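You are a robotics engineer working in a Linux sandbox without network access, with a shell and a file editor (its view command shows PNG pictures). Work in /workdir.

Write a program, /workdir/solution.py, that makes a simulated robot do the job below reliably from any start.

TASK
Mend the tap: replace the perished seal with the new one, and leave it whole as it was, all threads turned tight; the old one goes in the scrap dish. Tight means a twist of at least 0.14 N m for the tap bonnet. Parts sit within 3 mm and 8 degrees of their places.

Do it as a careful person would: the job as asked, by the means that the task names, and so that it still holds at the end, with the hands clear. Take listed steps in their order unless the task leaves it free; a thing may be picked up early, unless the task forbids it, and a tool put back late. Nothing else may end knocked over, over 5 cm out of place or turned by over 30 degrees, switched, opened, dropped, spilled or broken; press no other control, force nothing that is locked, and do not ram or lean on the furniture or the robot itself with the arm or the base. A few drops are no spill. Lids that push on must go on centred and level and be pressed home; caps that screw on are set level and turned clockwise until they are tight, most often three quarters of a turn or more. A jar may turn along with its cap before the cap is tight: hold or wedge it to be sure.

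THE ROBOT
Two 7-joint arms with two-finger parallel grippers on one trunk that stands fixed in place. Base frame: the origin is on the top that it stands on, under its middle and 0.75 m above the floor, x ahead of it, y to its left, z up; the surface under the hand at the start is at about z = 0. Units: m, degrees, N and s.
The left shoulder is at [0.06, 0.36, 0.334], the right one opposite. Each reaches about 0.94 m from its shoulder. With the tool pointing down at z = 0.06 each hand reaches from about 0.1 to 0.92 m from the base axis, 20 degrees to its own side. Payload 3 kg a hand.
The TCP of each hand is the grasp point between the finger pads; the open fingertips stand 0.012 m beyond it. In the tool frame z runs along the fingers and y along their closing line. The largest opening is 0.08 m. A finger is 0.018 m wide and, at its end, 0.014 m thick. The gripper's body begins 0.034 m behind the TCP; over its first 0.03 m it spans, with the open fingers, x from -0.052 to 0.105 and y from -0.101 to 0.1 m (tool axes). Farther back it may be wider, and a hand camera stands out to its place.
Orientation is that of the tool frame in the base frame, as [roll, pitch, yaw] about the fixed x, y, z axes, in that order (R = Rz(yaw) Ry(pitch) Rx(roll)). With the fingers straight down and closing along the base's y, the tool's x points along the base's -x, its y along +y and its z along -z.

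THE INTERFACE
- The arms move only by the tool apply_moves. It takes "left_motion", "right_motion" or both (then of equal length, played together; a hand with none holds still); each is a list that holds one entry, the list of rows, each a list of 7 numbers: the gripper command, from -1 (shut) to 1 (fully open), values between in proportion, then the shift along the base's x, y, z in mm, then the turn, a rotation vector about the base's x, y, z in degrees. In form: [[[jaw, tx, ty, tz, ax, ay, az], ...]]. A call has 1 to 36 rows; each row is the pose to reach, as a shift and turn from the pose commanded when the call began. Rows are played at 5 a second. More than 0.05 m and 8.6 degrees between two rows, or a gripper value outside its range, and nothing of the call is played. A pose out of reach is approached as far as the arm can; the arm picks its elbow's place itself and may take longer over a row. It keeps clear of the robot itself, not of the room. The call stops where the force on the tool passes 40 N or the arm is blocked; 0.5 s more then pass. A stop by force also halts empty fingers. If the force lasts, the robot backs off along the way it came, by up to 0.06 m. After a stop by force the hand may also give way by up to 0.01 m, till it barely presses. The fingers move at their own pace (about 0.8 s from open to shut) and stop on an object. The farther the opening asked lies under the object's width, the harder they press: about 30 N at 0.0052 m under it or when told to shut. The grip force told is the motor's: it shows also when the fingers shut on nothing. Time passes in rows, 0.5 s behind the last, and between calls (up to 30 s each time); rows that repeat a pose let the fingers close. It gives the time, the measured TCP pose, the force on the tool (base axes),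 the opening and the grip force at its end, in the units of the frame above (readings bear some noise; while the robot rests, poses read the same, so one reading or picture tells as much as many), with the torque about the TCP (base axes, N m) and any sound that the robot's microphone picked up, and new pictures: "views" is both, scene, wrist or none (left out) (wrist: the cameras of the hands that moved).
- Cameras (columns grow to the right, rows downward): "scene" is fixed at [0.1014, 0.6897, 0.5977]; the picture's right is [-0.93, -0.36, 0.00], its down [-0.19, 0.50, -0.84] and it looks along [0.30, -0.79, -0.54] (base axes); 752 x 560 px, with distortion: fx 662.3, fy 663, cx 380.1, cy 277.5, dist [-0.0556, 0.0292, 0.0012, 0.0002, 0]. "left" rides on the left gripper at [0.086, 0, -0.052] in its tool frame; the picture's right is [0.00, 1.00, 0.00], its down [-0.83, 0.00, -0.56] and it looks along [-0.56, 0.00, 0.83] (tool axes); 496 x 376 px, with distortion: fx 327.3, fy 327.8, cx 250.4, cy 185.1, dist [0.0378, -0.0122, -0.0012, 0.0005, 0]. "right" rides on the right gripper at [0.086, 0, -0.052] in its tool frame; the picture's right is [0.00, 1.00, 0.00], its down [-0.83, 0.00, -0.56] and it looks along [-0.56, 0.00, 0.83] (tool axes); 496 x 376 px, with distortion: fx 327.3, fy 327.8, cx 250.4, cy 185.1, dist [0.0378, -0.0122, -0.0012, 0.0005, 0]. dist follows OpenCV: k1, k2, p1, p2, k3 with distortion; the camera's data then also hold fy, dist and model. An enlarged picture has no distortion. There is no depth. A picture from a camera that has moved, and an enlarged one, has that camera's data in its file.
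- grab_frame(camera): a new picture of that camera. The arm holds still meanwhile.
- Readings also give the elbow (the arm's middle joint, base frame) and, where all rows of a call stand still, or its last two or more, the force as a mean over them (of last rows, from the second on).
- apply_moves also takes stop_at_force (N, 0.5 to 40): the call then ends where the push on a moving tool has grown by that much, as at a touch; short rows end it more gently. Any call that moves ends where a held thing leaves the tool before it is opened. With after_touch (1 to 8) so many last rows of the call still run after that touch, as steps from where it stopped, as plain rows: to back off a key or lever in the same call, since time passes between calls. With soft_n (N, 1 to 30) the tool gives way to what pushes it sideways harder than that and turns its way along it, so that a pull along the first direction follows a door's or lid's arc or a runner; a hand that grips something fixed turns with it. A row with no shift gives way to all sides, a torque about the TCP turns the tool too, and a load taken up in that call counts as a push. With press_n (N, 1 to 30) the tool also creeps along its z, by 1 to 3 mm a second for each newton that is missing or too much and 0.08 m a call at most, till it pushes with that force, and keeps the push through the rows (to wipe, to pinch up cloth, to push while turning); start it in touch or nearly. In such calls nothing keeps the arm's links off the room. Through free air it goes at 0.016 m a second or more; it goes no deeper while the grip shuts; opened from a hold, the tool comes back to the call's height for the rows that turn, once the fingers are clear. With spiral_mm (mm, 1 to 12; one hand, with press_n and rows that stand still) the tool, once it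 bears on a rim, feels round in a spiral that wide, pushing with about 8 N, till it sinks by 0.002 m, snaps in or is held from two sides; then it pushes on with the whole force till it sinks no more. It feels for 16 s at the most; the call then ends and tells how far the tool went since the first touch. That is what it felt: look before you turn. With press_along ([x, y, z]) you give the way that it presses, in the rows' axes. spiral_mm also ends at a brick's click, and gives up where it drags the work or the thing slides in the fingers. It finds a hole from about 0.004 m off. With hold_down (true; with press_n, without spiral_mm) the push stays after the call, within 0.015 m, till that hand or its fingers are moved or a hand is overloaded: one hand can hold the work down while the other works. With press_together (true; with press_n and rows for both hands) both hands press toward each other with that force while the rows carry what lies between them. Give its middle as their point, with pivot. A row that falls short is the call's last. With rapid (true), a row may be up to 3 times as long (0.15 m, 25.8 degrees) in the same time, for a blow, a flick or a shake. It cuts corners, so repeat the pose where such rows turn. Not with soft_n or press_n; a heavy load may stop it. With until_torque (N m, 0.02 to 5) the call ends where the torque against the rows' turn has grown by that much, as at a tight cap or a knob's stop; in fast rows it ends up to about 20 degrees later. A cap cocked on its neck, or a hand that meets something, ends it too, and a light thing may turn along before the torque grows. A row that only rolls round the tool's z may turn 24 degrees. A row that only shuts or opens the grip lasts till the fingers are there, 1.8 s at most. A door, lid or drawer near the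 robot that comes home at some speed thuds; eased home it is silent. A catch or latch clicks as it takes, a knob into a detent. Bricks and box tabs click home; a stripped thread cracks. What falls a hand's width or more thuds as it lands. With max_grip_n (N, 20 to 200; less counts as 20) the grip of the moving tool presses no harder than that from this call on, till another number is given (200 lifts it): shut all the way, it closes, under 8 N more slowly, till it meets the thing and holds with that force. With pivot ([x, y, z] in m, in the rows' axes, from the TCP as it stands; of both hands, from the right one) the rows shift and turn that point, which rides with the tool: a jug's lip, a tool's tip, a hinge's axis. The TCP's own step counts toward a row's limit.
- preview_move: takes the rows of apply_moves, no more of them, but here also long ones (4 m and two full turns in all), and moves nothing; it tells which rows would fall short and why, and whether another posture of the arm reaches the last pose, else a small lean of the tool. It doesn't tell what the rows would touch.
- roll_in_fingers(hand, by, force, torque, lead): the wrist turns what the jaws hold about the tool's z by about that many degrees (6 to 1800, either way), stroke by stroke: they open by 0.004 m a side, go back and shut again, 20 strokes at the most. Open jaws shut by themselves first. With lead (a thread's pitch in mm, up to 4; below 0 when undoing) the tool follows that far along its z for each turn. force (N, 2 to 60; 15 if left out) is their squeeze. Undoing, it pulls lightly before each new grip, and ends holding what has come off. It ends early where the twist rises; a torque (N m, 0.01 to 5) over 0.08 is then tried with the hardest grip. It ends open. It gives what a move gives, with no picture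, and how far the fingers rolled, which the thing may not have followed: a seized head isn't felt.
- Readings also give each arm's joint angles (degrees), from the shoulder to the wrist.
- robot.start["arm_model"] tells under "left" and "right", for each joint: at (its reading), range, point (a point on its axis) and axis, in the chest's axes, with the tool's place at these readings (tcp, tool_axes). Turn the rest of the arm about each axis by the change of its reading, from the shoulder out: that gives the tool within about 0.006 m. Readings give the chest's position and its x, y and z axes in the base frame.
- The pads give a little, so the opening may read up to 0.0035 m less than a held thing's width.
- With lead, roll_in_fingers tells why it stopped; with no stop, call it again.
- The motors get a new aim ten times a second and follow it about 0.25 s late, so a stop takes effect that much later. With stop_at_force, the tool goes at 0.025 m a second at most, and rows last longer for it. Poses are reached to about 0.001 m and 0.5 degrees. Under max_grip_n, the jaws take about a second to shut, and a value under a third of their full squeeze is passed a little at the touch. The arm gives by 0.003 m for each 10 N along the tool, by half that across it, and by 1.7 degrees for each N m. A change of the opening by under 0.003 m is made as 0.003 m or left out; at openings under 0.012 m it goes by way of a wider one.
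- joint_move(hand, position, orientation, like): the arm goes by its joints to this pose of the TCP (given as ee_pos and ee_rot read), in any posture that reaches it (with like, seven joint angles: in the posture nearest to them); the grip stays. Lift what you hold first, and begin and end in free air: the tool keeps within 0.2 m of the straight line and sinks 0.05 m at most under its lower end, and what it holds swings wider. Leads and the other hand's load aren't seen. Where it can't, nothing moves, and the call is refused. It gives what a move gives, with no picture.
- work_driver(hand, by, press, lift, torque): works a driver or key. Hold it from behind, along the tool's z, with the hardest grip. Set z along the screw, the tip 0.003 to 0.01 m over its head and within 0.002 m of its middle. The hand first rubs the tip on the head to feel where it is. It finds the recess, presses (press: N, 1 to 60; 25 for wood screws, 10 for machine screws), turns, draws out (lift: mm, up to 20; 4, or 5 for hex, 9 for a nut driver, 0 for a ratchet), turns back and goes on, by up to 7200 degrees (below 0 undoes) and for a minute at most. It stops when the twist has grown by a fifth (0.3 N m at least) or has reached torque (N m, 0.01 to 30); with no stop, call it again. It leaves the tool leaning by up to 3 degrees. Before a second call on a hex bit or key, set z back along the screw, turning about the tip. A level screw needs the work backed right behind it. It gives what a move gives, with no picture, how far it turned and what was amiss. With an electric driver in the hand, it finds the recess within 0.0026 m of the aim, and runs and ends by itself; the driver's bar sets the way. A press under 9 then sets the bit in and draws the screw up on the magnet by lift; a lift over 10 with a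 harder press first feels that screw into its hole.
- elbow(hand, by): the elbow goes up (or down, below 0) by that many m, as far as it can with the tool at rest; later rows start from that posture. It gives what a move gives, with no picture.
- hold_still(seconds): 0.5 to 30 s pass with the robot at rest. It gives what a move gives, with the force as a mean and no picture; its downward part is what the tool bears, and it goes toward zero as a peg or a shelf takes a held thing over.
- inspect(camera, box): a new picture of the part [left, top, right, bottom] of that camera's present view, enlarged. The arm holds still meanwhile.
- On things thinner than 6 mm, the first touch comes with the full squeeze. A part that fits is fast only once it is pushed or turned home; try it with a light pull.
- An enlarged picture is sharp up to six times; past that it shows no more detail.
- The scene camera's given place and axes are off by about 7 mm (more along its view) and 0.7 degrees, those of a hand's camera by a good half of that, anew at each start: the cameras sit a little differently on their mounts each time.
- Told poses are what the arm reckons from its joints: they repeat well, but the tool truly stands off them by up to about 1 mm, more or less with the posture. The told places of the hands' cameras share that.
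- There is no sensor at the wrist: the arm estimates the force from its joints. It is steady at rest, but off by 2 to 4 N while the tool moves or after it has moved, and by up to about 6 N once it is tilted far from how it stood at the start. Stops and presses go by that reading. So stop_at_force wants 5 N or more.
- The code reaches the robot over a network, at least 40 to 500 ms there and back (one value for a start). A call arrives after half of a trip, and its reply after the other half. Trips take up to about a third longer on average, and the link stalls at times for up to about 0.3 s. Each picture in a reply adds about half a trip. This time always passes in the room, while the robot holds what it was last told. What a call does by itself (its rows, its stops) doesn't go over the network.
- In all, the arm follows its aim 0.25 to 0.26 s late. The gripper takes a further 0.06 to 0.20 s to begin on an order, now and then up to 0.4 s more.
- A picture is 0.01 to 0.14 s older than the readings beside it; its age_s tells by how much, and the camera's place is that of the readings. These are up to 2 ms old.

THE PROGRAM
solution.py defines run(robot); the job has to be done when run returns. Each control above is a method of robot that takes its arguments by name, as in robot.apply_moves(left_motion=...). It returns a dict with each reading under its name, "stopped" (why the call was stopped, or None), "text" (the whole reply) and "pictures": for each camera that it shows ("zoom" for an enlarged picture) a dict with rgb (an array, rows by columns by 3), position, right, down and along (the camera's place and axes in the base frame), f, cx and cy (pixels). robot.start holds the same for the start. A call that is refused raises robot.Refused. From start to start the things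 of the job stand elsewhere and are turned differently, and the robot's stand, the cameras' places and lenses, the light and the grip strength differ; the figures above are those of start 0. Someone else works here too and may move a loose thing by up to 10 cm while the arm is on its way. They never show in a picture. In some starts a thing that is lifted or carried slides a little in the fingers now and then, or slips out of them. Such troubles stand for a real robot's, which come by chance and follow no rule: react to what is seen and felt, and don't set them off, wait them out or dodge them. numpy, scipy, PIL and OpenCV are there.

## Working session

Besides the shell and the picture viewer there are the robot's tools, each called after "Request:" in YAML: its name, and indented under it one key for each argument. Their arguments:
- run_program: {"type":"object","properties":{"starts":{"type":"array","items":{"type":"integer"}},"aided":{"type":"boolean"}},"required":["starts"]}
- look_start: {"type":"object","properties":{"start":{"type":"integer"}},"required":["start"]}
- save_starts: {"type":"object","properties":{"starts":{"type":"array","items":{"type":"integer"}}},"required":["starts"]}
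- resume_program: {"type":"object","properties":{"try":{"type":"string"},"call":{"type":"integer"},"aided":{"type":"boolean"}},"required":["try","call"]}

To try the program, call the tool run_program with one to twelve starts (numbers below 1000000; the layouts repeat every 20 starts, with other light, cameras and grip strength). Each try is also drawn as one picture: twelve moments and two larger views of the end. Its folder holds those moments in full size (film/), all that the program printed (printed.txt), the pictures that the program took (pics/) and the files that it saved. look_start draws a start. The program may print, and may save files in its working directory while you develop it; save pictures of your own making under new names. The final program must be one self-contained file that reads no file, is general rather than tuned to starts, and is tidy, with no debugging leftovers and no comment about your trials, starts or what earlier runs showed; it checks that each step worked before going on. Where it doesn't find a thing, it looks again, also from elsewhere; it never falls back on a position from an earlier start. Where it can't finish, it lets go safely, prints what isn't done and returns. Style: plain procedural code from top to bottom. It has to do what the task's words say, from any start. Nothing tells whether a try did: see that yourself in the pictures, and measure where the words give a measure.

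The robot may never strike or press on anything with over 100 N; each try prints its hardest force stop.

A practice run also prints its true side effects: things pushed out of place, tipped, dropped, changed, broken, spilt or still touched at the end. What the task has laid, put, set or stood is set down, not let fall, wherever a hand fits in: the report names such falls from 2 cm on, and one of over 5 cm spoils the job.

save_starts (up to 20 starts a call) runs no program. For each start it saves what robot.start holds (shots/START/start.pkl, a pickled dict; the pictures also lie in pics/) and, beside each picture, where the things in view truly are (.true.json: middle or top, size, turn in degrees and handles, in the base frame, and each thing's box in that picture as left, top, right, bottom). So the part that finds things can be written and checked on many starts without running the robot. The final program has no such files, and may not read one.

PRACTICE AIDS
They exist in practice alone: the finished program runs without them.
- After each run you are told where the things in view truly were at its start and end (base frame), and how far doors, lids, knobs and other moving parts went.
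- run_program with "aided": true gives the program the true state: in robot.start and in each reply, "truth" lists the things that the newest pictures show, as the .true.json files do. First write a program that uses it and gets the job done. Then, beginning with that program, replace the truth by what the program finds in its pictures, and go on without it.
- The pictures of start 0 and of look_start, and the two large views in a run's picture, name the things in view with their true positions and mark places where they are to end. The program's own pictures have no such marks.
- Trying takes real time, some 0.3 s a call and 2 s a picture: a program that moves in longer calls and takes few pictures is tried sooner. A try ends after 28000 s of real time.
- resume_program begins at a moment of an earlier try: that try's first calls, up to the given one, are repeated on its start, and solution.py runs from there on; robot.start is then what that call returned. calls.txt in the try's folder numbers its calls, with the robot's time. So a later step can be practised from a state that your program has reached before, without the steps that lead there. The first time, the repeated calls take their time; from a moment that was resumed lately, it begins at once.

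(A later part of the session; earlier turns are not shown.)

```bash
cd /workdir && ls dev && cat dev/p1_motion.py dev/p2_survey.py
```

```text
base.py
dbg.py
e1.py
e2.py
e3.py
e4.py
e5.py
e6.py
e7.py
e8.py
e9.py
lib.py
mont.py
off.py
old
p1_motion.py
p2_survey.py
p3_fit.py
p4_find.py
t10.py
t11.py
t12.py
t13.py
t2.py
t3.py
t4.py
t5.py
t6.py
t7.py
t8.py
t9.py
t_show.py
t_survey.py
import cv2
import numpy as np
from scipy.spatial.transform import Rotation

HANDS = ("left", "right")
SIDE = {"left": 1, "right": -1}
OTHER = {"left": "right", "right": "left"}
X, Y, Z = np.eye(3)

arms = {}
world = {}


# ---------------------------------------------------------------- geometry

def unit(v):
    return v / max(np.linalg.norm(v), 1e-12)


def turn(axis, degrees=1.0):
    return cv2.Rodrigues(np.radians(degrees) * np.asarray(axis, float))[0]


def turn_between(a, b):
    """The rotation vector (degrees, base axes) that takes frame a to frame b."""
    return Rotation.from_matrix(b @ a.T).as_rotvec(degrees=True)


def wrap(angle, period=360):
    return (angle + period / 2) % period - period / 2


def heading(v):
    return np.degrees(np.arctan2(v[1], v[0]))


def downward(yaw, lean=0.0):
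    """A tool frame with the fingers down; a positive lean raises the camera's side."""
    return turn(Z, yaw) @ turn(Y, lean) @ np.diag([-1.0, 1.0, -1.0])


def yaw_of(frame):
    return heading(frame[:, 1]) - 90


def at_height(p, z):
    return np.array([p[0], p[1], z])


def tilt_of(frame):
    return np.degrees(np.arccos(np.clip(frame[2, 2], -1, 1)))


def apart(a, b):
    return np.linalg.norm((a - b)[..., :2], axis=-1)


def lattice(xs, ys, zs):
    return np.stack(np.meshgrid(xs, ys, zs), -1).reshape(-1, 3)


# ---------------------------------------------------------------- the arms

def chain(hand, joints):
    """The tool's place and frame, and each joint's point and axis, at these joint angles."""
    model = arms[hand]["model"]
    frame, origin, points, axes = np.eye(3), world["chest"], [], []
    for axis, point, angle in zip(model["axis"], model["point"], joints - model["at"]):
        points.append(origin + frame @ point)
        axes.append(frame @ axis)
        frame = frame @ turn(axis, angle)
        origin = points[-1] - frame @ point
    return origin + frame @ model["tcp"], frame @ model["tool_axes"].T, np.array(points), np.array(axes)


def middle_yaw(hand, p):
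    """The tool's yaw over p with the last joint in the middle of its range."""
    model = arms[hand]["model"]
    return heading(p - model["point"][0]) + SIDE[hand] * model["range"][6].mean()


def posture(hand, p, frame):
    """Elbow-up joint angles for a tool pose and their least distance from a limit (degrees)."""
    model = arms[hand]["model"]
    low, high = model["range"].T
    middle = (low + high) / 2
    joints = np.array([-SIDE[hand] * heading(p - model["point"][0]), 15, 0, 130, 0, 40,
                       middle[6] + SIDE[hand] * wrap(yaw_of(frame) - middle_yaw(hand, p))])
    freedom = np.array([1, 1, 0.3, 1, 1, 1, 1])
    for _ in range(30):
        tcp, tool, points, axes = chain(hand, joints)
        error = np.r_[p - tcp, 0.3 * np.radians(turn_between(tool, frame))]
        if np.linalg.norm(error) < 0.001:
            joints[6] = middle[6] + wrap(joints[6] - middle[6])
            return joints, np.minimum(joints - low, high - joints).min()
        jacobian = np.vstack([np.cross(axes, tcp - points).T, 0.3 * axes.T]) * freedom
        step = np.degrees(freedom * (jacobian.T @ np.linalg.solve(jacobian @ jacobian.T + 2e-4 * np.eye(6), error)))
        joints = joints + step * min(1, 20 / np.abs(step).max())
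    return joints, -90.0


def take_in(reply):
    """Keep the readings of a reply."""
    for hand in HANDS:
        arms[hand].update(p=np.array(reply[hand + "_ee_pos"]),
                          frame=Rotation.from_euler("xyz", reply[hand + "_ee_rot"], degrees=True).as_matrix(),
                          force=np.array(reply[hand + "_ft_force"]), torque=np.array(reply[hand + "_wrist_torque"]),
                          opening=reply[hand + "_opening"], joints=np.array(reply[hand + "_joint angles"]))
    return reply


def play(robot, hand, poses, **options):
    """Take a hand through poses. True if a touch or a twist that the options watch for stopped it."""
    arm = arms[hand]
    for first in range(0, len(poses), 36):
        (p0, frame0), part = arm["aim"], poses[first:first + 36]
        rows = [[arm["gap"] / 0.04 - 1, *(1000 * (p - p0)).tolist(), *turn_between(frame0, frame).tolist()] for p, frame in part]
        reply = take_in(robot.apply_moves(**{hand + "_motion": [rows]}, **options))
        stopped, short = reply["stopped"] or "", "out of reach" in reply["text"]
        arm["aim"] = (arm["p"], arm["frame"]) if stopped or short or options.keys() & {"soft_n", "press_n"} else part[-1]
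        if arm["held"] and ("left the tool" in stopped or arm["opening"] < 0.003):
            name, arm["held"] = arm["held"]["name"], None
            world["last"][name] = arm["p"]
            raise RuntimeError(f"the {name} slipped out of the fingers")
        if short or (stopped and not options.keys() & {"stop_at_force", "until_torque", "soft_n"}):
            raise RuntimeError(f"the {hand} hand did not get through")
        if stopped:
            return True
    return False


def line(hand, start, end, step):
    """Poses from start to end, eased at both ends, turning the way that the last joint allows."""
    (p0, frame0), (p1, frame1) = start, end
    yaw0, yaw1 = (middle_yaw(hand, p) + wrap(yaw_of(frame) - middle_yaw(hand, p)) for p, frame in (start, end))
    lean = turn_between(turn(Z, -yaw0) @ frame0, turn(Z, -yaw1) @ frame1)
    count = int(1.3 * max(np.linalg.norm(p1 - p0) / step, (abs(yaw1 - yaw0) + np.linalg.norm(lean)) / 8.4)) + 1
    shares = np.arange(1, count + 1) / count
    shares -= 0.3 * np.sin(2 * np.pi * shares) / (2 * np.pi)
    return [(p0 + s * (p1 - p0), turn(Z, yaw0 + s * (yaw1 - yaw0)) @ turn(lean, s) @ turn(Z, -yaw0) @ frame0)
            for s in shares]


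def go(robot, hand, p, frame, step=0.035, **options):
    return play(robot, hand, line(hand, arms[hand]["aim"], (p, frame), step), **options)


def shift(robot, hand, by, step=0.012, **options):
    p, frame = arms[hand]["aim"]
    return go(robot, hand, p + by, frame, step, **options)


def settle(robot, hand, p, frame):
    """Go to a pose close by, and trim away what the arm is then still off it."""
    arm = arms[hand]
    go(robot, hand, p, frame, 0.012)
    for _ in range(3):
        off, twist = p - arm["p"], turn_between(arm["frame"], frame)
        if np.linalg.norm(off) < 0.0004 and np.linalg.norm(twist) < 0.4:
            break
        go(robot, hand, arm["aim"][0] + 0.7 * off, turn(twist, 0.7) @ arm["aim"][1])


def jaws(robot, hand, gap, **options):
    arms[hand]["gap"] = float(min(gap, 0.08))
    play(robot, hand, [arms[hand]["aim"]] * (5 if gap == 0 else 2), **options)


def begin(robot):
    world.clear()
    world.update(chest=np.array(robot.start["chest position"]), parts={}, seated=set(), last={}, misses=[])
    for hand in HANDS:
        arms[hand] = {"gap": 0.08, "held": None, "mount": (np.array([0.086, 0, -0.052]), turn(Y, -34.2) @ turn(Z, 90)),
                      "model": {key: np.array(value) for key, value in robot.start["arm_model"][hand].items()}}
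    take_in(robot.start)
    for arm in arms.values():
        arm["aim"] = arm["p"], arm["frame"]


# ---------------------------------------------------------------- pictures

def view_of(hand, picture):
    """A picture with its lens and with the camera's pose, as the tool and the mount give it."""
    arm = arms[hand]
    return {"hand": hand, "rgb": picture["rgb"], "position": arm["p"] + arm["frame"] @ arm["mount"][0],
            "axes": arm["frame"] @ arm["mount"][1], "focal": np.array([picture["f"], picture.get("fy", picture["f"])]),
            "centre": np.array([picture["cx"], picture["cy"]]), "dist": np.array(picture.get("dist", np.zeros(5)))}


def wide(robot, hand):
    return view_of(hand, robot.grab_frame(camera=hand)["pictures"][hand])


def zoom(robot, hand, p, radius):
    """An enlarged view of what lies round a point."""
    view = view_of(hand, robot.start["pictures"][hand])
    size = np.array(view["rgb"].shape[1::-1])
    half = size * min(0.5, radius * view["focal"][0] / max((p - view["position"]) @ view["axes"][:, 2], 0.05) / size[1])
    centre = np.clip(project(view, p), half, size - half)
    box = np.r_[centre - half, centre + half].astype(int).tolist()
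    return view_of(hand, robot.inspect(camera=hand, box=box)["pictures"]["zoom"])


def project(view, points):
    local = (points - view["position"]) @ view["axes"]
    depth = np.maximum(local[..., 2], 1e-3)
    x, y = local[..., 0] / depth, local[..., 1] / depth
    k1, k2, p1, p2, k3 = view["dist"]
    r2 = np.minimum(x * x + y * y, 1.5)
    gain = 1 + r2 * (k1 + r2 * (k2 + r2 * k3)) + np.clip(2 * p1 * y + 2 * p2 * x, -0.1, 0.1)
    return view["centre"] + view["focal"] * np.stack([x * gain + p2 * r2, y * gain + p1 * r2], -1)


def on_level(view, pixel, z):
    """The point at height z that a pixel shows."""
    bent = (np.asarray(pixel, float) - view["centre"]) / view["focal"]
    ray = view["axes"] @ np.r_[cv2.undistortPoints(bent.reshape(1, 1, 2), np.eye(3), view["dist"]).ravel(), 1]
    return view["position"] + ray * (z - view["position"][2]) / min(ray[2], -0.01)


def tints(view, blur=1.0):
    """Log red/green, log blue/green and log brightness."""
    logs = np.log(cv2.GaussianBlur(view["rgb"].astype(np.float32), (0, 0), blur) + 4)
    cast = arms[view["hand"]].get("cast", (0, 0))
    return np.dstack([logs[..., 0] - logs[..., 1] - cast[0], logs[..., 2] - logs[..., 1] - cast[1], logs[..., 1]]).astype(np.float32)


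def coloured(tint, colour):
    red, blue = tint[..., 0], tint[..., 1]
    if colour == "green":
        return (red < -0.17) & (blue < -0.08)
    if colour == "grey":
        return (np.abs(red) < 0.15) & (np.abs(blue) < 0.13)
    if colour == "blue":
        return (blue - red > 0.45) & (blue > 0.05)
    if colour == "brown":
        return (red - blue > 0.6) & (blue < -0.42)
    return (red > 0.5) & (blue > -0.2)


def blobs(mask, least):
    """The mask's connected patches, largest first."""
    count, labels, stats, _ = cv2.connectedComponentsWithStats(mask.astype(np.uint8))
    return [labels == i for i in sorted(range(1, count), key=lambda i: -stats[i, 4]) if stats[i, 4] >= least]


def opened(mask, size):
    return cv2.morphologyEx(mask.astype(np.uint8), cv2.MORPH_OPEN, cv2.getStructuringElement(cv2.MORPH_ELLIPSE, (size, size))) > 0


def middle_of(mask):
    return np.argwhere(mask).mean(0)[::-1]
```

```bash
cd /workdir && cat dev/p3_fit.py dev/p4_find.py
```

```text
# ---------------------------------------------------------------- fitting shapes to edges

def strokes(starts, ends, spacing=0.0015):
    """Points along straight edges, each with the edge's direction."""
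    rows = [np.zeros((0, 6))]
    for a, b in zip(starts, ends):
        count = int(np.linalg.norm(b - a) / spacing + 0.7)
        shares = (np.arange(count)[:, None] + 0.5) / max(count, 1)
        rows.append(np.hstack([a + shares * (b - a), np.tile(unit(b - a), (count, 1))]))
    return np.vstack(rows)


def lathe(profile, block=None):
    """A turned shape from its (radius, height) profile in mm, perhaps with a convex block's corners."""
    section = np.zeros((480, 160), np.uint8)
    cv2.fillPoly(section, [np.round(5 * np.array(profile) + (0, 100)).astype(np.int32)], 1)
    return {"profile": np.array(profile) / 1000, "section": cv2.erode(section, np.ones((3, 3), np.uint8)), "block": block}


def outline(shape, eye):
    """The shape's edges that an eye sees, as rows of point and direction, all in the shape's frame."""
    if "edges" in shape:
        return shape["edges"]
    rows, bearing = [], np.arctan2(eye[1], eye[0])
    for (r0, s0), (r1, s1) in zip(shape["profile"], shape["profile"][1:]):
        a = bearing + np.linspace(0, 2 * np.pi, int(r0 / 0.00024), endpoint=False)
        rows.append(np.column_stack([r0 * np.cos(a), r0 * np.sin(a), s0 + 0 * a, -np.sin(a), np.cos(a), 0 * a]))
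        grazing = (r0 + (r1 - r0) / (s1 - s0) * (eye[2] - s0)) / np.hypot(*eye[:2]) if s1 > s0 else 1
        if abs(grazing) < 1:
            ways = [np.array([np.cos(a), np.sin(a), 0]) for a in bearing + np.arccos(grazing) * np.array([-1, 1])]
            rows.append(strokes([r0 * way + s0 * Z for way in ways], [r1 * way + s1 * Z for way in ways]))
    rows = np.vstack(rows)
    if shape["block"] is not None:
        across = np.linalg.svd(eye[None])[2][1:]
        flat, others = (((p - eye) @ across.T / ((p - eye) @ eye)[:, None]).astype(np.float32) for p in (shape["block"], rows[:, :3]))
        rim = cv2.convexHull(flat, returnPoints=False).ravel()
        sides, offsets = flat[np.roll(rim, 1)] - flat[rim], others[:, None] - flat[rim]
        covered = (sides[:, 0] * offsets[..., 1] < sides[:, 1] * offsets[..., 0]).all(1)
        rows = np.vstack([rows[~covered], strokes(shape["block"][rim], shape["block"][np.roll(rim, 1)], 0.001)])
    rays = rows[:, None, :3] + np.geomspace(0.0006, 0.06, 26)[:, None] * ((eye - rows[:, :3]) / np.linalg.norm(eye))[:, None]
    heights = np.clip(np.round(5000 * rays[..., 2] + 100), 0, 479).astype(int)
    radii = np.clip(np.round(5000 * np.hypot(rays[..., 0], rays[..., 1])), 0, 159).astype(int)
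    return rows[~shape["section"][heights, radii].any(1)]


def trace(view, shape, p, frame):
    """The shape's outline in a view: its points, their normals in the picture and the pixels to a metre."""
    squeeze = np.array([1, shape.get("squeeze", 1), 1])
    rows = outline(shape, (view["position"] - p) @ frame / squeeze) * np.tile(squeeze, 2)
    points = p + rows[:, :3] @ frame.T
    along = project(view, points + 1e-4 * rows[:, 3:] @ frame.T) - project(view, points)
    normals = along[:, ::-1] * (1, -1) / (np.linalg.norm(along, axis=1, keepdims=True) + 1e-9)
    return points, normals, view["focal"][0] / max((points.mean(0) - view["position"]) @ view["axes"][:, 2], 0.02)


def contrast(view, pixels, ways, blur):
    """How much the colour changes across these pixels along these ways."""
    if blur not in view:
        view[blur] = np.log(cv2.GaussianBlur(view["rgb"].astype(np.float32), (0, 0), blur) + 60)
    ahead, behind = (cv2.remap(view[blur], (pixels + sign * blur * ways).astype(np.float32), None, cv2.INTER_LINEAR,
                               borderValue=(np.nan,) * 3) for sign in (1, -1))
    return np.nan_to_num(np.linalg.norm(ahead - behind, axis=-1))


def match_edges(view, shape, p, frame, shifts):
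    """The score and the place of the shift that lays the shape's outline best on edges."""
    points, normals, scale = trace(view, shape, p, frame)
    points, normals = points[::1 + len(points) // 150], normals[::1 + len(points) // 150]
    pixels = project(view, points + shifts[:, None])
    blur = float(np.clip(round(0.001 * scale) / 2, 1, 3))
    edge = np.maximum(contrast(view, pixels, normals, blur) - contrast(view, pixels, normals[:, ::-1] * (1, -1), blur), 0)
    scores = (edge / (edge + 0.08)).mean(1)
    return scores.max(), p + shifts[scores.argmax()]


def fit(sights, p, frame, slack, first=None, axes=None):
    """Settle a pose on the edges in some (view, shape) pairs; slack is how far it may shift (m) and turn (degrees)
    in its own axes. Returns the pose and the share of the outline that found an edge."""
    def posed(change):
        return p + axes @ change[:3], turn(axes @ change[3:]) @ frame

    slack, axes = np.array(slack), frame if axes is None else axes
    change = np.r_[np.zeros(3) if first is None else (first - p) @ axes, np.zeros(3)]
    for reach in (0.0012, 0.001, 0.0008, 0.0006, 0.0005, 0.0004, 0.0004):
        slopes, gaps, weights = [], [], []
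        for view, shape in sights:
            points, normals, scale = trace(view, shape, *posed(change))
            pixels = project(view, points)
            width = max(reach * scale, 1.0)
            steps = np.linspace(-2.5 * width, 2.5 * width, 41)
            edge = contrast(view, pixels + steps[:, None, None] * normals, normals, 1.2)
            peaks = edge[1:-1] * (edge[1:-1] >= edge[:-2]) * (edge[1:-1] > edge[2:])
            nearest = (peaks * np.exp(-0.5 * (steps[1:-1, None] / width) ** 2)).argmax(0)
            gap, strength = steps[1:-1][nearest], peaks[nearest, np.arange(len(points))]
            local = (points - posed(change)[0]) @ posed(change)[1]
            nudged = [posed(change + 0.01 * nudge) for nudge in np.diag(slack)]
            slopes.append(np.array([((project(view, q + local @ f.T) - pixels) * normals).sum(1) for q, f in nudged]).T * 100 / scale)
            gaps.append(gap / scale)
            weights.append(strength ** 2 / (strength ** 2 + 0.06 ** 2) / (1 + (1.5 * gap / width) ** 4))
        slopes, gaps, weights = np.vstack(slopes), np.concatenate(gaps), np.concatenate(weights)
        pull = slopes.T * weights / 0.0005 ** 2
        change = change + slack * np.linalg.solve(pull @ slopes + np.eye(6), pull @ gaps - change / slack)
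    return (*posed(change), weights.mean())


def finger_edges(opening):
    """Where the dark pads meet the fingers, in the tool frame."""
    half, back, tip = 0.0087, -0.0049, 0.0091
    starts, ends = [], []
    for side in (1, -1):
        inner, outer = side * (opening / 2 + 0.003), side * (opening / 2 + 0.0098)
        starts += [(half, outer, back + 0.001), (half - 0.001, outer, back), (half, inner, tip)]
        ends += [(half, outer, tip - 0.001), (0.001 - half, outer, back), (half, outer - side * 0.001, tip)]
    return {"edges": strokes(np.array(starts), np.array(ends), 0.0005)}


def calibrate(view):
    """Correct the camera's mount so that it shows the fingers where they are."""
    arm = arms[view["hand"]]
    fingers = finger_edges(arm["opening"])
    steps = np.linspace(-0.009, 0.009, 19)
    first = match_edges(view, fingers, arm["p"], arm["frame"], lattice(steps, steps, steps))[1]
    p, frame, found = fit([(view, fingers)], arm["p"], arm["frame"], [0.005] * 3 + [0.4] * 3, first)
    if found > 0.45:
        arm.update(mount=((view["position"] - p) @ frame, frame.T @ view["axes"]), calibrated=True)
        view.update(position=arm["p"] + arm["frame"] @ arm["mount"][0], axes=arm["frame"] @ arm["mount"][1])


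# ---------------------------------------------------------------- reading the bench

TRAY_Z, DISH_Z, PLATE_Z, NECK_Z = 0.005, 0.009, 0.017, 0.075
RIMS = {"tray": (0.52, 0.24, 0.015), "plate": (0.14, 0.115, PLATE_Z), "dish": (0.1, 0.08, 0.026)}
TRAY_TINT = np.array([-0.32, -0.225])
CELL = 0.002
GRID = np.stack(np.meshgrid(np.arange(0.02, 0.58, CELL), np.arange(-0.56, 0.56, CELL), [TRAY_Z], indexing="ij"), -1)[:, :, 0]


def rim_of(name, inward=0.0):
    """The top edge of the tray, the stand's plate or the dish, in its own frame; x is its short way."""
    length, width, z = RIMS[name]
    corners = np.array([(1, 1, 1), (-1, 1, 1), (-1, -1, 1), (1, -1, 1)]) * (width / 2 - inward, length / 2 - inward, z)
    return strokes(corners, np.roll(corners, 1, 0), 0.005)


def inset(name, points):
    """How far points lie inside that edge."""
    p, frame = world[name]
    return (np.array(RIMS[name][1::-1]) / 2 - np.abs(((points - p) @ frame)[..., :2])).min(-1)


def floor_at(points):
    return np.select([inset(name, points) > 0 for name in ("plate", "dish", "tray")], [PLATE_Z, DISH_Z, TRAY_Z], 0.0)[()]


def find_rim(views, name, p, yaws, reach):
    """Look for that edge within reach of p and note where it is. False if it does not show."""
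    shape, steps = {"edges": rim_of(name)}, np.arange(-reach, reach + 1e-4, 0.002)
    view = min(views, key=lambda view: apart(view["position"], p))
    (score, p), frame = max(((match_edges(view, shape, at_height(p, 0), turn(Z, yaw), lattice(steps, steps, [0])), turn(Z, yaw))
                             for yaw in yaws), key=lambda found: found[0][0])
    note(name, score)
    if score > 0.4:
        world[name] = fit([(view, shape)], p, frame, [0.005, 0.005, 1e-5, 0.01, 0.01, 3])[:2]
    return score > 0.4


def plan_of(views):
    """The tints of the bench as seen from above, each cell from the camera most nearly over it, and its uneven cells."""
    plan, nearest = np.full(GRID.shape, np.nan, np.float32), np.full(GRID.shape[:2], np.inf)
    rough = np.zeros(GRID.shape[:2], bool)
    for view in views:
        pixels = project(view, GRID).astype(np.float32)
        height, width = view["rgb"].shape[:2]
        distance = np.linalg.norm(GRID - view["position"], axis=-1)
        better = (pixels > 1).all(-1) & (pixels < (width - 2, 0.75 * height)).all(-1) & (distance < nearest)
        seen = cv2.remap(tints(view, 0.8), pixels, None, cv2.INTER_LINEAR, borderMode=cv2.BORDER_REPLICATE)
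        dips = cv2.morphologyEx(seen[..., 2], cv2.MORPH_BLACKHAT, np.ones((9, 9), np.uint8))
        plan[better], nearest[better], rough[better] = seen[better], distance[better], dips[better] > 0.11
    return plan, rough


def read_bench(views):
    """Find the tray, the tap, the dish and the leaflet's foot in overhead views. False if one is missing."""
    for view in views:
        tint = tints(view)
        green = (tint[..., 0] < -0.22) & (tint[..., 1] < 0)
        if "cast" not in arms[view["hand"]] and green.sum() > 1000:
            arms[view["hand"]]["cast"] = np.median(tint[green][:, :2], 0) - TRAY_TINT
    plan, rough = plan_of(views)
    trays, grey = blobs(opened(coloured(plan, "green"), 3), 0.03 / CELL ** 2), coloured(plan, "grey")
    if not trays:
        return False
    centre, size, angle = cv2.minAreaRect((1000 * GRID[trays[0]][:, :2]).astype(np.float32))
    world["tray"] = np.r_[centre, 0] / 1000, turn(Z, angle + 90 * (size[0] > size[1]))
    paper = opened(grey & (inset("tray", GRID) < -0.004) & (GRID[..., 0] > world["tray"][0][0]), 5)
    paper[-1] = True
    paper = blobs(paper | (np.isnan(plan[..., 0]) & (GRID[..., 0] > 0.4)), 1)[0]
    world["fence"] = GRID[paper.argmax(0), np.arange(GRID.shape[1])][::6]
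    grey &= ~np.maximum.accumulate(paper) & (inset("tray", GRID) > -0.12)
    grey &= np.all([apart(GRID, arm["model"]["point"][0]) > 0.12 for arm in arms.values()], 0)
    for name, side in (("plate", 0.115), ("dish", 0.08)):
        cover = cv2.blur(grey.astype(np.float32), (int(side / CELL),) * 2)
        if not find_rim(views, name, GRID.reshape(-1, 3)[cover.argmax()], range(-90, 90, 3), 0.03):
            return False
        grey &= inset(name, GRID) < -0.015
    world["tap"] = world["plate"][0] - 0.0075 * world["plate"][1][:, 0]
    rough &= trays[0] & (inset("tray", GRID) > 0.012) & (inset("plate", GRID) < -0.01) & (inset("dish", GRID) < -0.015)
    world.setdefault("bumps", GRID[rough] + 0.008 * Z)
    return True


# ---------------------------------------------------------------- finding the parts

def rounded(corners, radius):
    ball = lattice(*[np.linspace(-1, 1, 4)] * 3)
    return (corners[:, None] + radius * ball / np.linalg.norm(ball, axis=1, keepdims=True)).reshape(-1, 3)


HANDLE = np.vstack([lattice([-x, x], [-3, 3], [s]) for x, s in ((6.8, 46.2), (10, 68.5), (8.8, 70.5))]) / 1000
BONNET = lathe([(0, 0), (18.2, 0), (18.3, 21.6), (13.3, 31), (9.1, 34), (9.1, 44.2), (0, 44.2)], rounded(HANDLE, 0.0015))
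SEAL = lathe([(0, 0), (7, 0), (10, 4.2), (10, 12), (4, 12), (4, 45), (3, 46), (0, 46)])
STEM = lathe([(0, 22), (4, 22), (4, 45), (3, 46), (0, 46)])
SPRING = lathe([(0, 0), (7, 0), (7, 22), (0, 22)])
WIRE = np.array([turn(Z, 360 * t) @ (0.00585, 0, np.interp(t, [0, 1, 6, 7], [0.001, 0.0021, 0.0209, 0.022]))
                 for t in np.linspace(0, 7, 141)])
NECK = lathe([(0, -0.6), (17.6, -0.6), (17.6, 5.5), (13.5, 5.5), (13.5, 17.4), (10.5, 17.4), (10.5, 5.4), (0, 5.4)])

# Along a part, from its foot: mark is the middle of its coloured piece and grip is where the TCP goes.
# seat is the height of its foot in the tap and width is what the fingers close on.
PARTS = {"bonnet": dict(shape=BONNET, colour="red", height=0.072, mark=0.058, grip=0.06, width=0.009, seat=0.087),
         "spring": dict(shape=SPRING, colour=None, height=0.022, mark=0.011, grip=0.021, width=0.014, seat=0.087),
         "old seal": dict(shape=SEAL, colour="brown", height=0.046, mark=0.017, grip=0.04, width=0.008, seat=0.075),
         "new seal": dict(shape=SEAL, colour="blue", height=0.046, mark=0.007, grip=0.04, width=0.008, seat=0.075)}


def skin(name, p, frame):
    """Points all over a part."""
    shape = PARTS[name]["shape"]
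    radii, heights = strokes(*(np.insert(ends, 1, 0, 1) for ends in (shape["profile"][1:-2], shape["profile"][2:-1])), 0.005)[:, [0, 2]].T
    radii, heights = np.r_[radii, shape["profile"][:, 0]], np.r_[heights, shape["profile"][:, 1]]
    points = [np.column_stack([radii * np.cos(a), radii * np.sin(a), heights]) for a in np.arange(12) * np.pi / 6]
    return p + np.vstack(points + [HANDLE * (1.15, 1.5, 1.02)] * (name == "bonnet")) @ frame.T


def middle(name, pose):
    return pose[0] + pose[1][:, 2] * PARTS[name]["height"] / 2


def marks(view, name):
    """Pixels where the part may be, the likeliest first: patches of its colour, or for the spring, of fine wire."""
    height, width = view["rgb"].shape[:2]
    scale = view["focal"][0] / np.linalg.norm(on_level(view, (width / 2, height / 2), 0.02) - view["position"])
    if name != "spring":
        mask = coloured(tints(view), PARTS[name]["colour"])
        return [middle_of(patch) for patch in blobs(opened(mask, max(1, int(0.0015 * scale))), (0.007 * scale) ** 2)]
    light = np.log(cv2.GaussianBlur(view["rgb"].astype(np.float32).mean(2), (0, 0), max(0.6, 0.00025 * scale)) + 20)
    disc = cv2.getStructuringElement(cv2.MORPH_ELLIPSE, (int(0.004 * scale) | 1,) * 2)
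    wiry = cv2.morphologyEx(light, cv2.MORPH_CLOSE, disc) - cv2.morphologyEx(light, cv2.MORPH_OPEN, disc)
    wiry = cv2.GaussianBlur(np.minimum(wiry, 0.6), (0, 0), 0.0045 * scale)
    peaks = (wiry >= cv2.dilate(wiry, np.ones((int(0.025 * scale) | 1,) * 2))) & (wiry > 0.08)
    return list(np.argwhere(peaks)[np.argsort(-wiry[peaks]), ::-1])


def match_wire(view, p, frame, slack):
    """The score and the place, at most slack away, at which the spring's wire best explains what stands out."""
    scale = view["focal"][0] / max((p - view["position"]) @ view["axes"][:, 2], 0.05)
    if "wire" not in view:
        smooth = cv2.GaussianBlur(view["rgb"], (0, 0), 0.8)
        odd = np.log((smooth + 20.0) / (cv2.medianBlur(smooth, min(int(0.018 * scale), 120) | 1) + 20.0))
        odd = np.maximum(odd.mean(2), -0.4 * odd.mean(2)) + 8 * odd.std(2)
        odd = (odd / (odd + 0.3)).astype(np.float32)
        view["wire"] = cv2.GaussianBlur(odd, (0, 0), 0.0003 * scale) - cv2.GaussianBlur(odd, (0, 0), 0.0015 * scale)
    centre, half, reach = p + 0.011 * frame[:, 2], int(0.017 * scale), int(slack * scale)
    pixel = project(view, centre)
    patch = cv2.getRectSubPix(view["wire"], (2 * (half + reach) + 1,) * 2, np.clip(pixel, 0, 1000).tolist())
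    best = (0, p)
    for spin in range(0, 360, 40):
        drawn = np.zeros((2 * half + 1,) * 2, np.uint8)
        path = project(view, p + WIRE @ (frame @ turn(Z, spin)).T) - pixel + half
        cv2.polylines(drawn, [np.round(16 * path).astype(np.int32)], False, 255, max(1, round(0.0008 * scale)), cv2.LINE_AA, 4)
        drawn = drawn.astype(np.float32)
        drawn = cv2.GaussianBlur(drawn, (0, 0), 0.0004 * scale) - cv2.GaussianBlur(drawn, (0, 0), 0.0015 * scale)
        _, score, _, corner = cv2.minMaxLoc(cv2.matchTemplate(patch, drawn, cv2.TM_CCOEFF_NORMED))
        if score > best[0]:
            best = score, p + on_level(view, pixel + corner - reach, centre[2]) - centre
    return best


def attitudes(name):
    """The ways in which a part may lie, the commoner ones first, each lot with its handicap."""
    def lot(tilts, spin=90, step=7, full=360):
        return [turn(Z, way) @ turn(Y, tilt) @ turn(Z, spin) for way in range(0, full, step) for tilt in tilts]

    if name == "spring":
        return [(0, [np.eye(3)]), (0, lot([90], step=10, full=180)), (0.1, lot([30, 60], step=20))]
    if name == "bonnet":
        return [(0, lot([0], step=12, full=180)), (0.01, lot([100]) + lot([91], spin=0)), (0.05, lot([15, 35, 60, 78, 90, 112]))]
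    return [(0, [np.eye(3)]), (0.01, lot([100])), (0.05, lot([15, 35, 60, 78, 90, 112, 128, 145]))]


def lay(view, name, pixel, frame):
    """The score and the place of a part in this attitude, with its mark near this pixel."""
    part = PARTS[name]
    rise = -skin(name, -part["mark"] * frame[:, 2], frame)[:, 2].min()
    ground = on_level(view, pixel, TRAY_Z + rise)
    floors = {floor_at(on_level(view, pixel, z + rise)) for z in (0, PLATE_Z)}
    if apart(on_level(view, pixel, part["seat"] + rise), world["tap"]) < 0.025:
        floors.add(part["seat"])
    places = [on_level(view, pixel, floor + rise) - part["mark"] * frame[:, 2] for floor in floors]
    if name == "spring":
        return max((match_wire(view, p, frame, 0.009) for p in places), key=lambda found: found[0])
    steps, depths = np.linspace(-0.004, 0.004, 9), [-0.005, 0, 0.005, 0.011] if view["position"][2] < 0.3 else [0]
    shifts = lattice(steps, steps, depths) @ np.vstack([view["axes"].T[:2], unit(view["position"] - ground)])
    return max((match_edges(view, part["shape"], p, frame, shifts) for p in places), key=lambda found: found[0])


def sight(views, name, near):
    """How well these views show the part near a point, and its pose there (None if they do not)."""
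    seen = []
    for view in views:
        offs = [(apart(on_level(view, pixel, near[2]), near), *pixel) for pixel in marks(view, name)[:5]]
        if offs and min(offs)[0] < 0.06:
            seen.append((view, np.array(min(offs)[1:])))
    best, pose, clearest = 0.24, None, None
    for handicap, frames in attitudes(name) if seen else []:
        for frame in frames:
            scores, places = zip(*(lay(view, name, pixel, frame) for view, pixel in seen))
            score = (np.mean(scores) + max(scores)) / 2 - handicap
            if score > best:
                best, pose, clearest = score, (places[np.argmax(scores)], frame), seen[np.argmax(scores)][0]
        if best > 0.54:
            break
    note(name, best)
    if pose is None or name == "spring":
        return best, pose
    sights, upright = [(clearest, PARTS[name]["shape"])], tilt_of(pose[1]) < 1
    slack = [0.01, 0.01, 0.004 if clearest["position"][2] < 0.3 else 1e-5, *[0.01 if upright else 3] * 2, 5]
    for _ in range(2):
        pose = fit(sights, *pose, slack, axes=np.eye(3))[:2]
    if upright and abs(floor_at(pose[0]) - pose[0][2]) < 0.0025:
        foot = on_level(clearest, project(clearest, pose[0]), floor_at(pose[0]))
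        pose = fit(sights, foot, pose[1], [0.01, 0.01, 1e-5, 0.01, 0.01, 5])[:2]
    return best, pose


def find_neck(view):
    """Note where a close view shows the open tap's neck."""
    p, steps = at_height(world["tap"], NECK_Z), np.linspace(-0.012, 0.012, 41)
    score, first = match_edges(view, NECK, p, np.eye(3), lattice(steps, steps, [0]))
    note("neck", score, 1000 * (first - p))
    if score < 0.34:
        raise RuntimeError("the tap's neck is not in view")
    world["tap"] = at_height(fit([(view, NECK)], p, np.eye(3), [0.02, 0.02, 1e-5, 0.01, 0.01, 0.01], first)[0], 0)
    for name in world["seated"]:
        world["parts"][name] = at_height(world["tap"], PARTS[name]["seat"]), np.eye(3)


def shows_seated(view, name):
    """Whether a close view shows the spring or a seal down in its place in the tap."""
    p = at_height(world["tap"], PARTS[name]["seat"])
    if name == "spring":
        score = match_wire(view, p, np.eye(3), 0.002)[0]
        note("seated", score)
        return score > 0.25
    steps = np.linspace(-0.002, 0.002, 9)
    score = match_edges(view, STEM, p, np.eye(3), lattice(steps, steps, [0]))[0]
    top = p + 0.012 * Z + np.array([turn(Z, a) @ X for a in range(0, 360, 10)]) * 0.007
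    share = share_coloured(view, top, PARTS[name]["colour"])
    spill = share_coloured(view, top + (top - p) * (0.9, 0.9, 0.5), PARTS[name]["colour"])
    note("seated", score, share, spill)
    return score > 0.2 and share > 0.25 and spill < 0.2


def share_coloured(view, points, colour):
    pixels = project(view, points)[None].astype(np.float32)
    return coloured(cv2.remap(tints(view), pixels, None, cv2.INTER_LINEAR), colour).mean()


def check_hold(robot, hand):
    """See how far the bonnet or a seal has slid in the fingers."""
    arm, held = arms[hand], arms[hand]["held"]
    if held["name"] == "spring":
        return
    p, frame = arm["p"] + arm["frame"] @ held["p"], arm["frame"] @ held["frame"]
    view, axes = zoom(robot, hand, middle(held["name"], (p, frame)), 0.036), arm["frame"] @ downward(0)
    shape = BONNET if held["name"] == "bonnet" else {**SEAL, "squeeze": 0.81}
    steps, grip = np.linspace(-0.008, 0.008, 23), PARTS[held["name"]]["grip"]
    tries = [(*match_edges(view, shape, arm["p"] - grip * swung[:, 2], swung, lattice(steps, [0], steps) @ axes.T), swung, swing)
             for swing in range(-16, 17, 4) for swung in [axes @ turn(Y, swing)]]
    score, first, swung, _ = max(tries, key=lambda found: found[0] - 0.003 * abs(found[3]))
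    p, swung, _ = fit([(view, shape)], first, swung, [0.002, 0.0005, 0.002, 0.3, 1, 1])
    note("hold", score, 1000 * ((p - arm["p"]) @ arm["frame"] - held["p"]), turn_between(axes, swung) @ axes)
    if score > 0.33:
        spin = turn(Z, heading(axes.T @ frame[:, 0]))
        held.update(p=(p - arm["p"]) @ arm["frame"], frame=arm["frame"].T @ swung @ spin)
```

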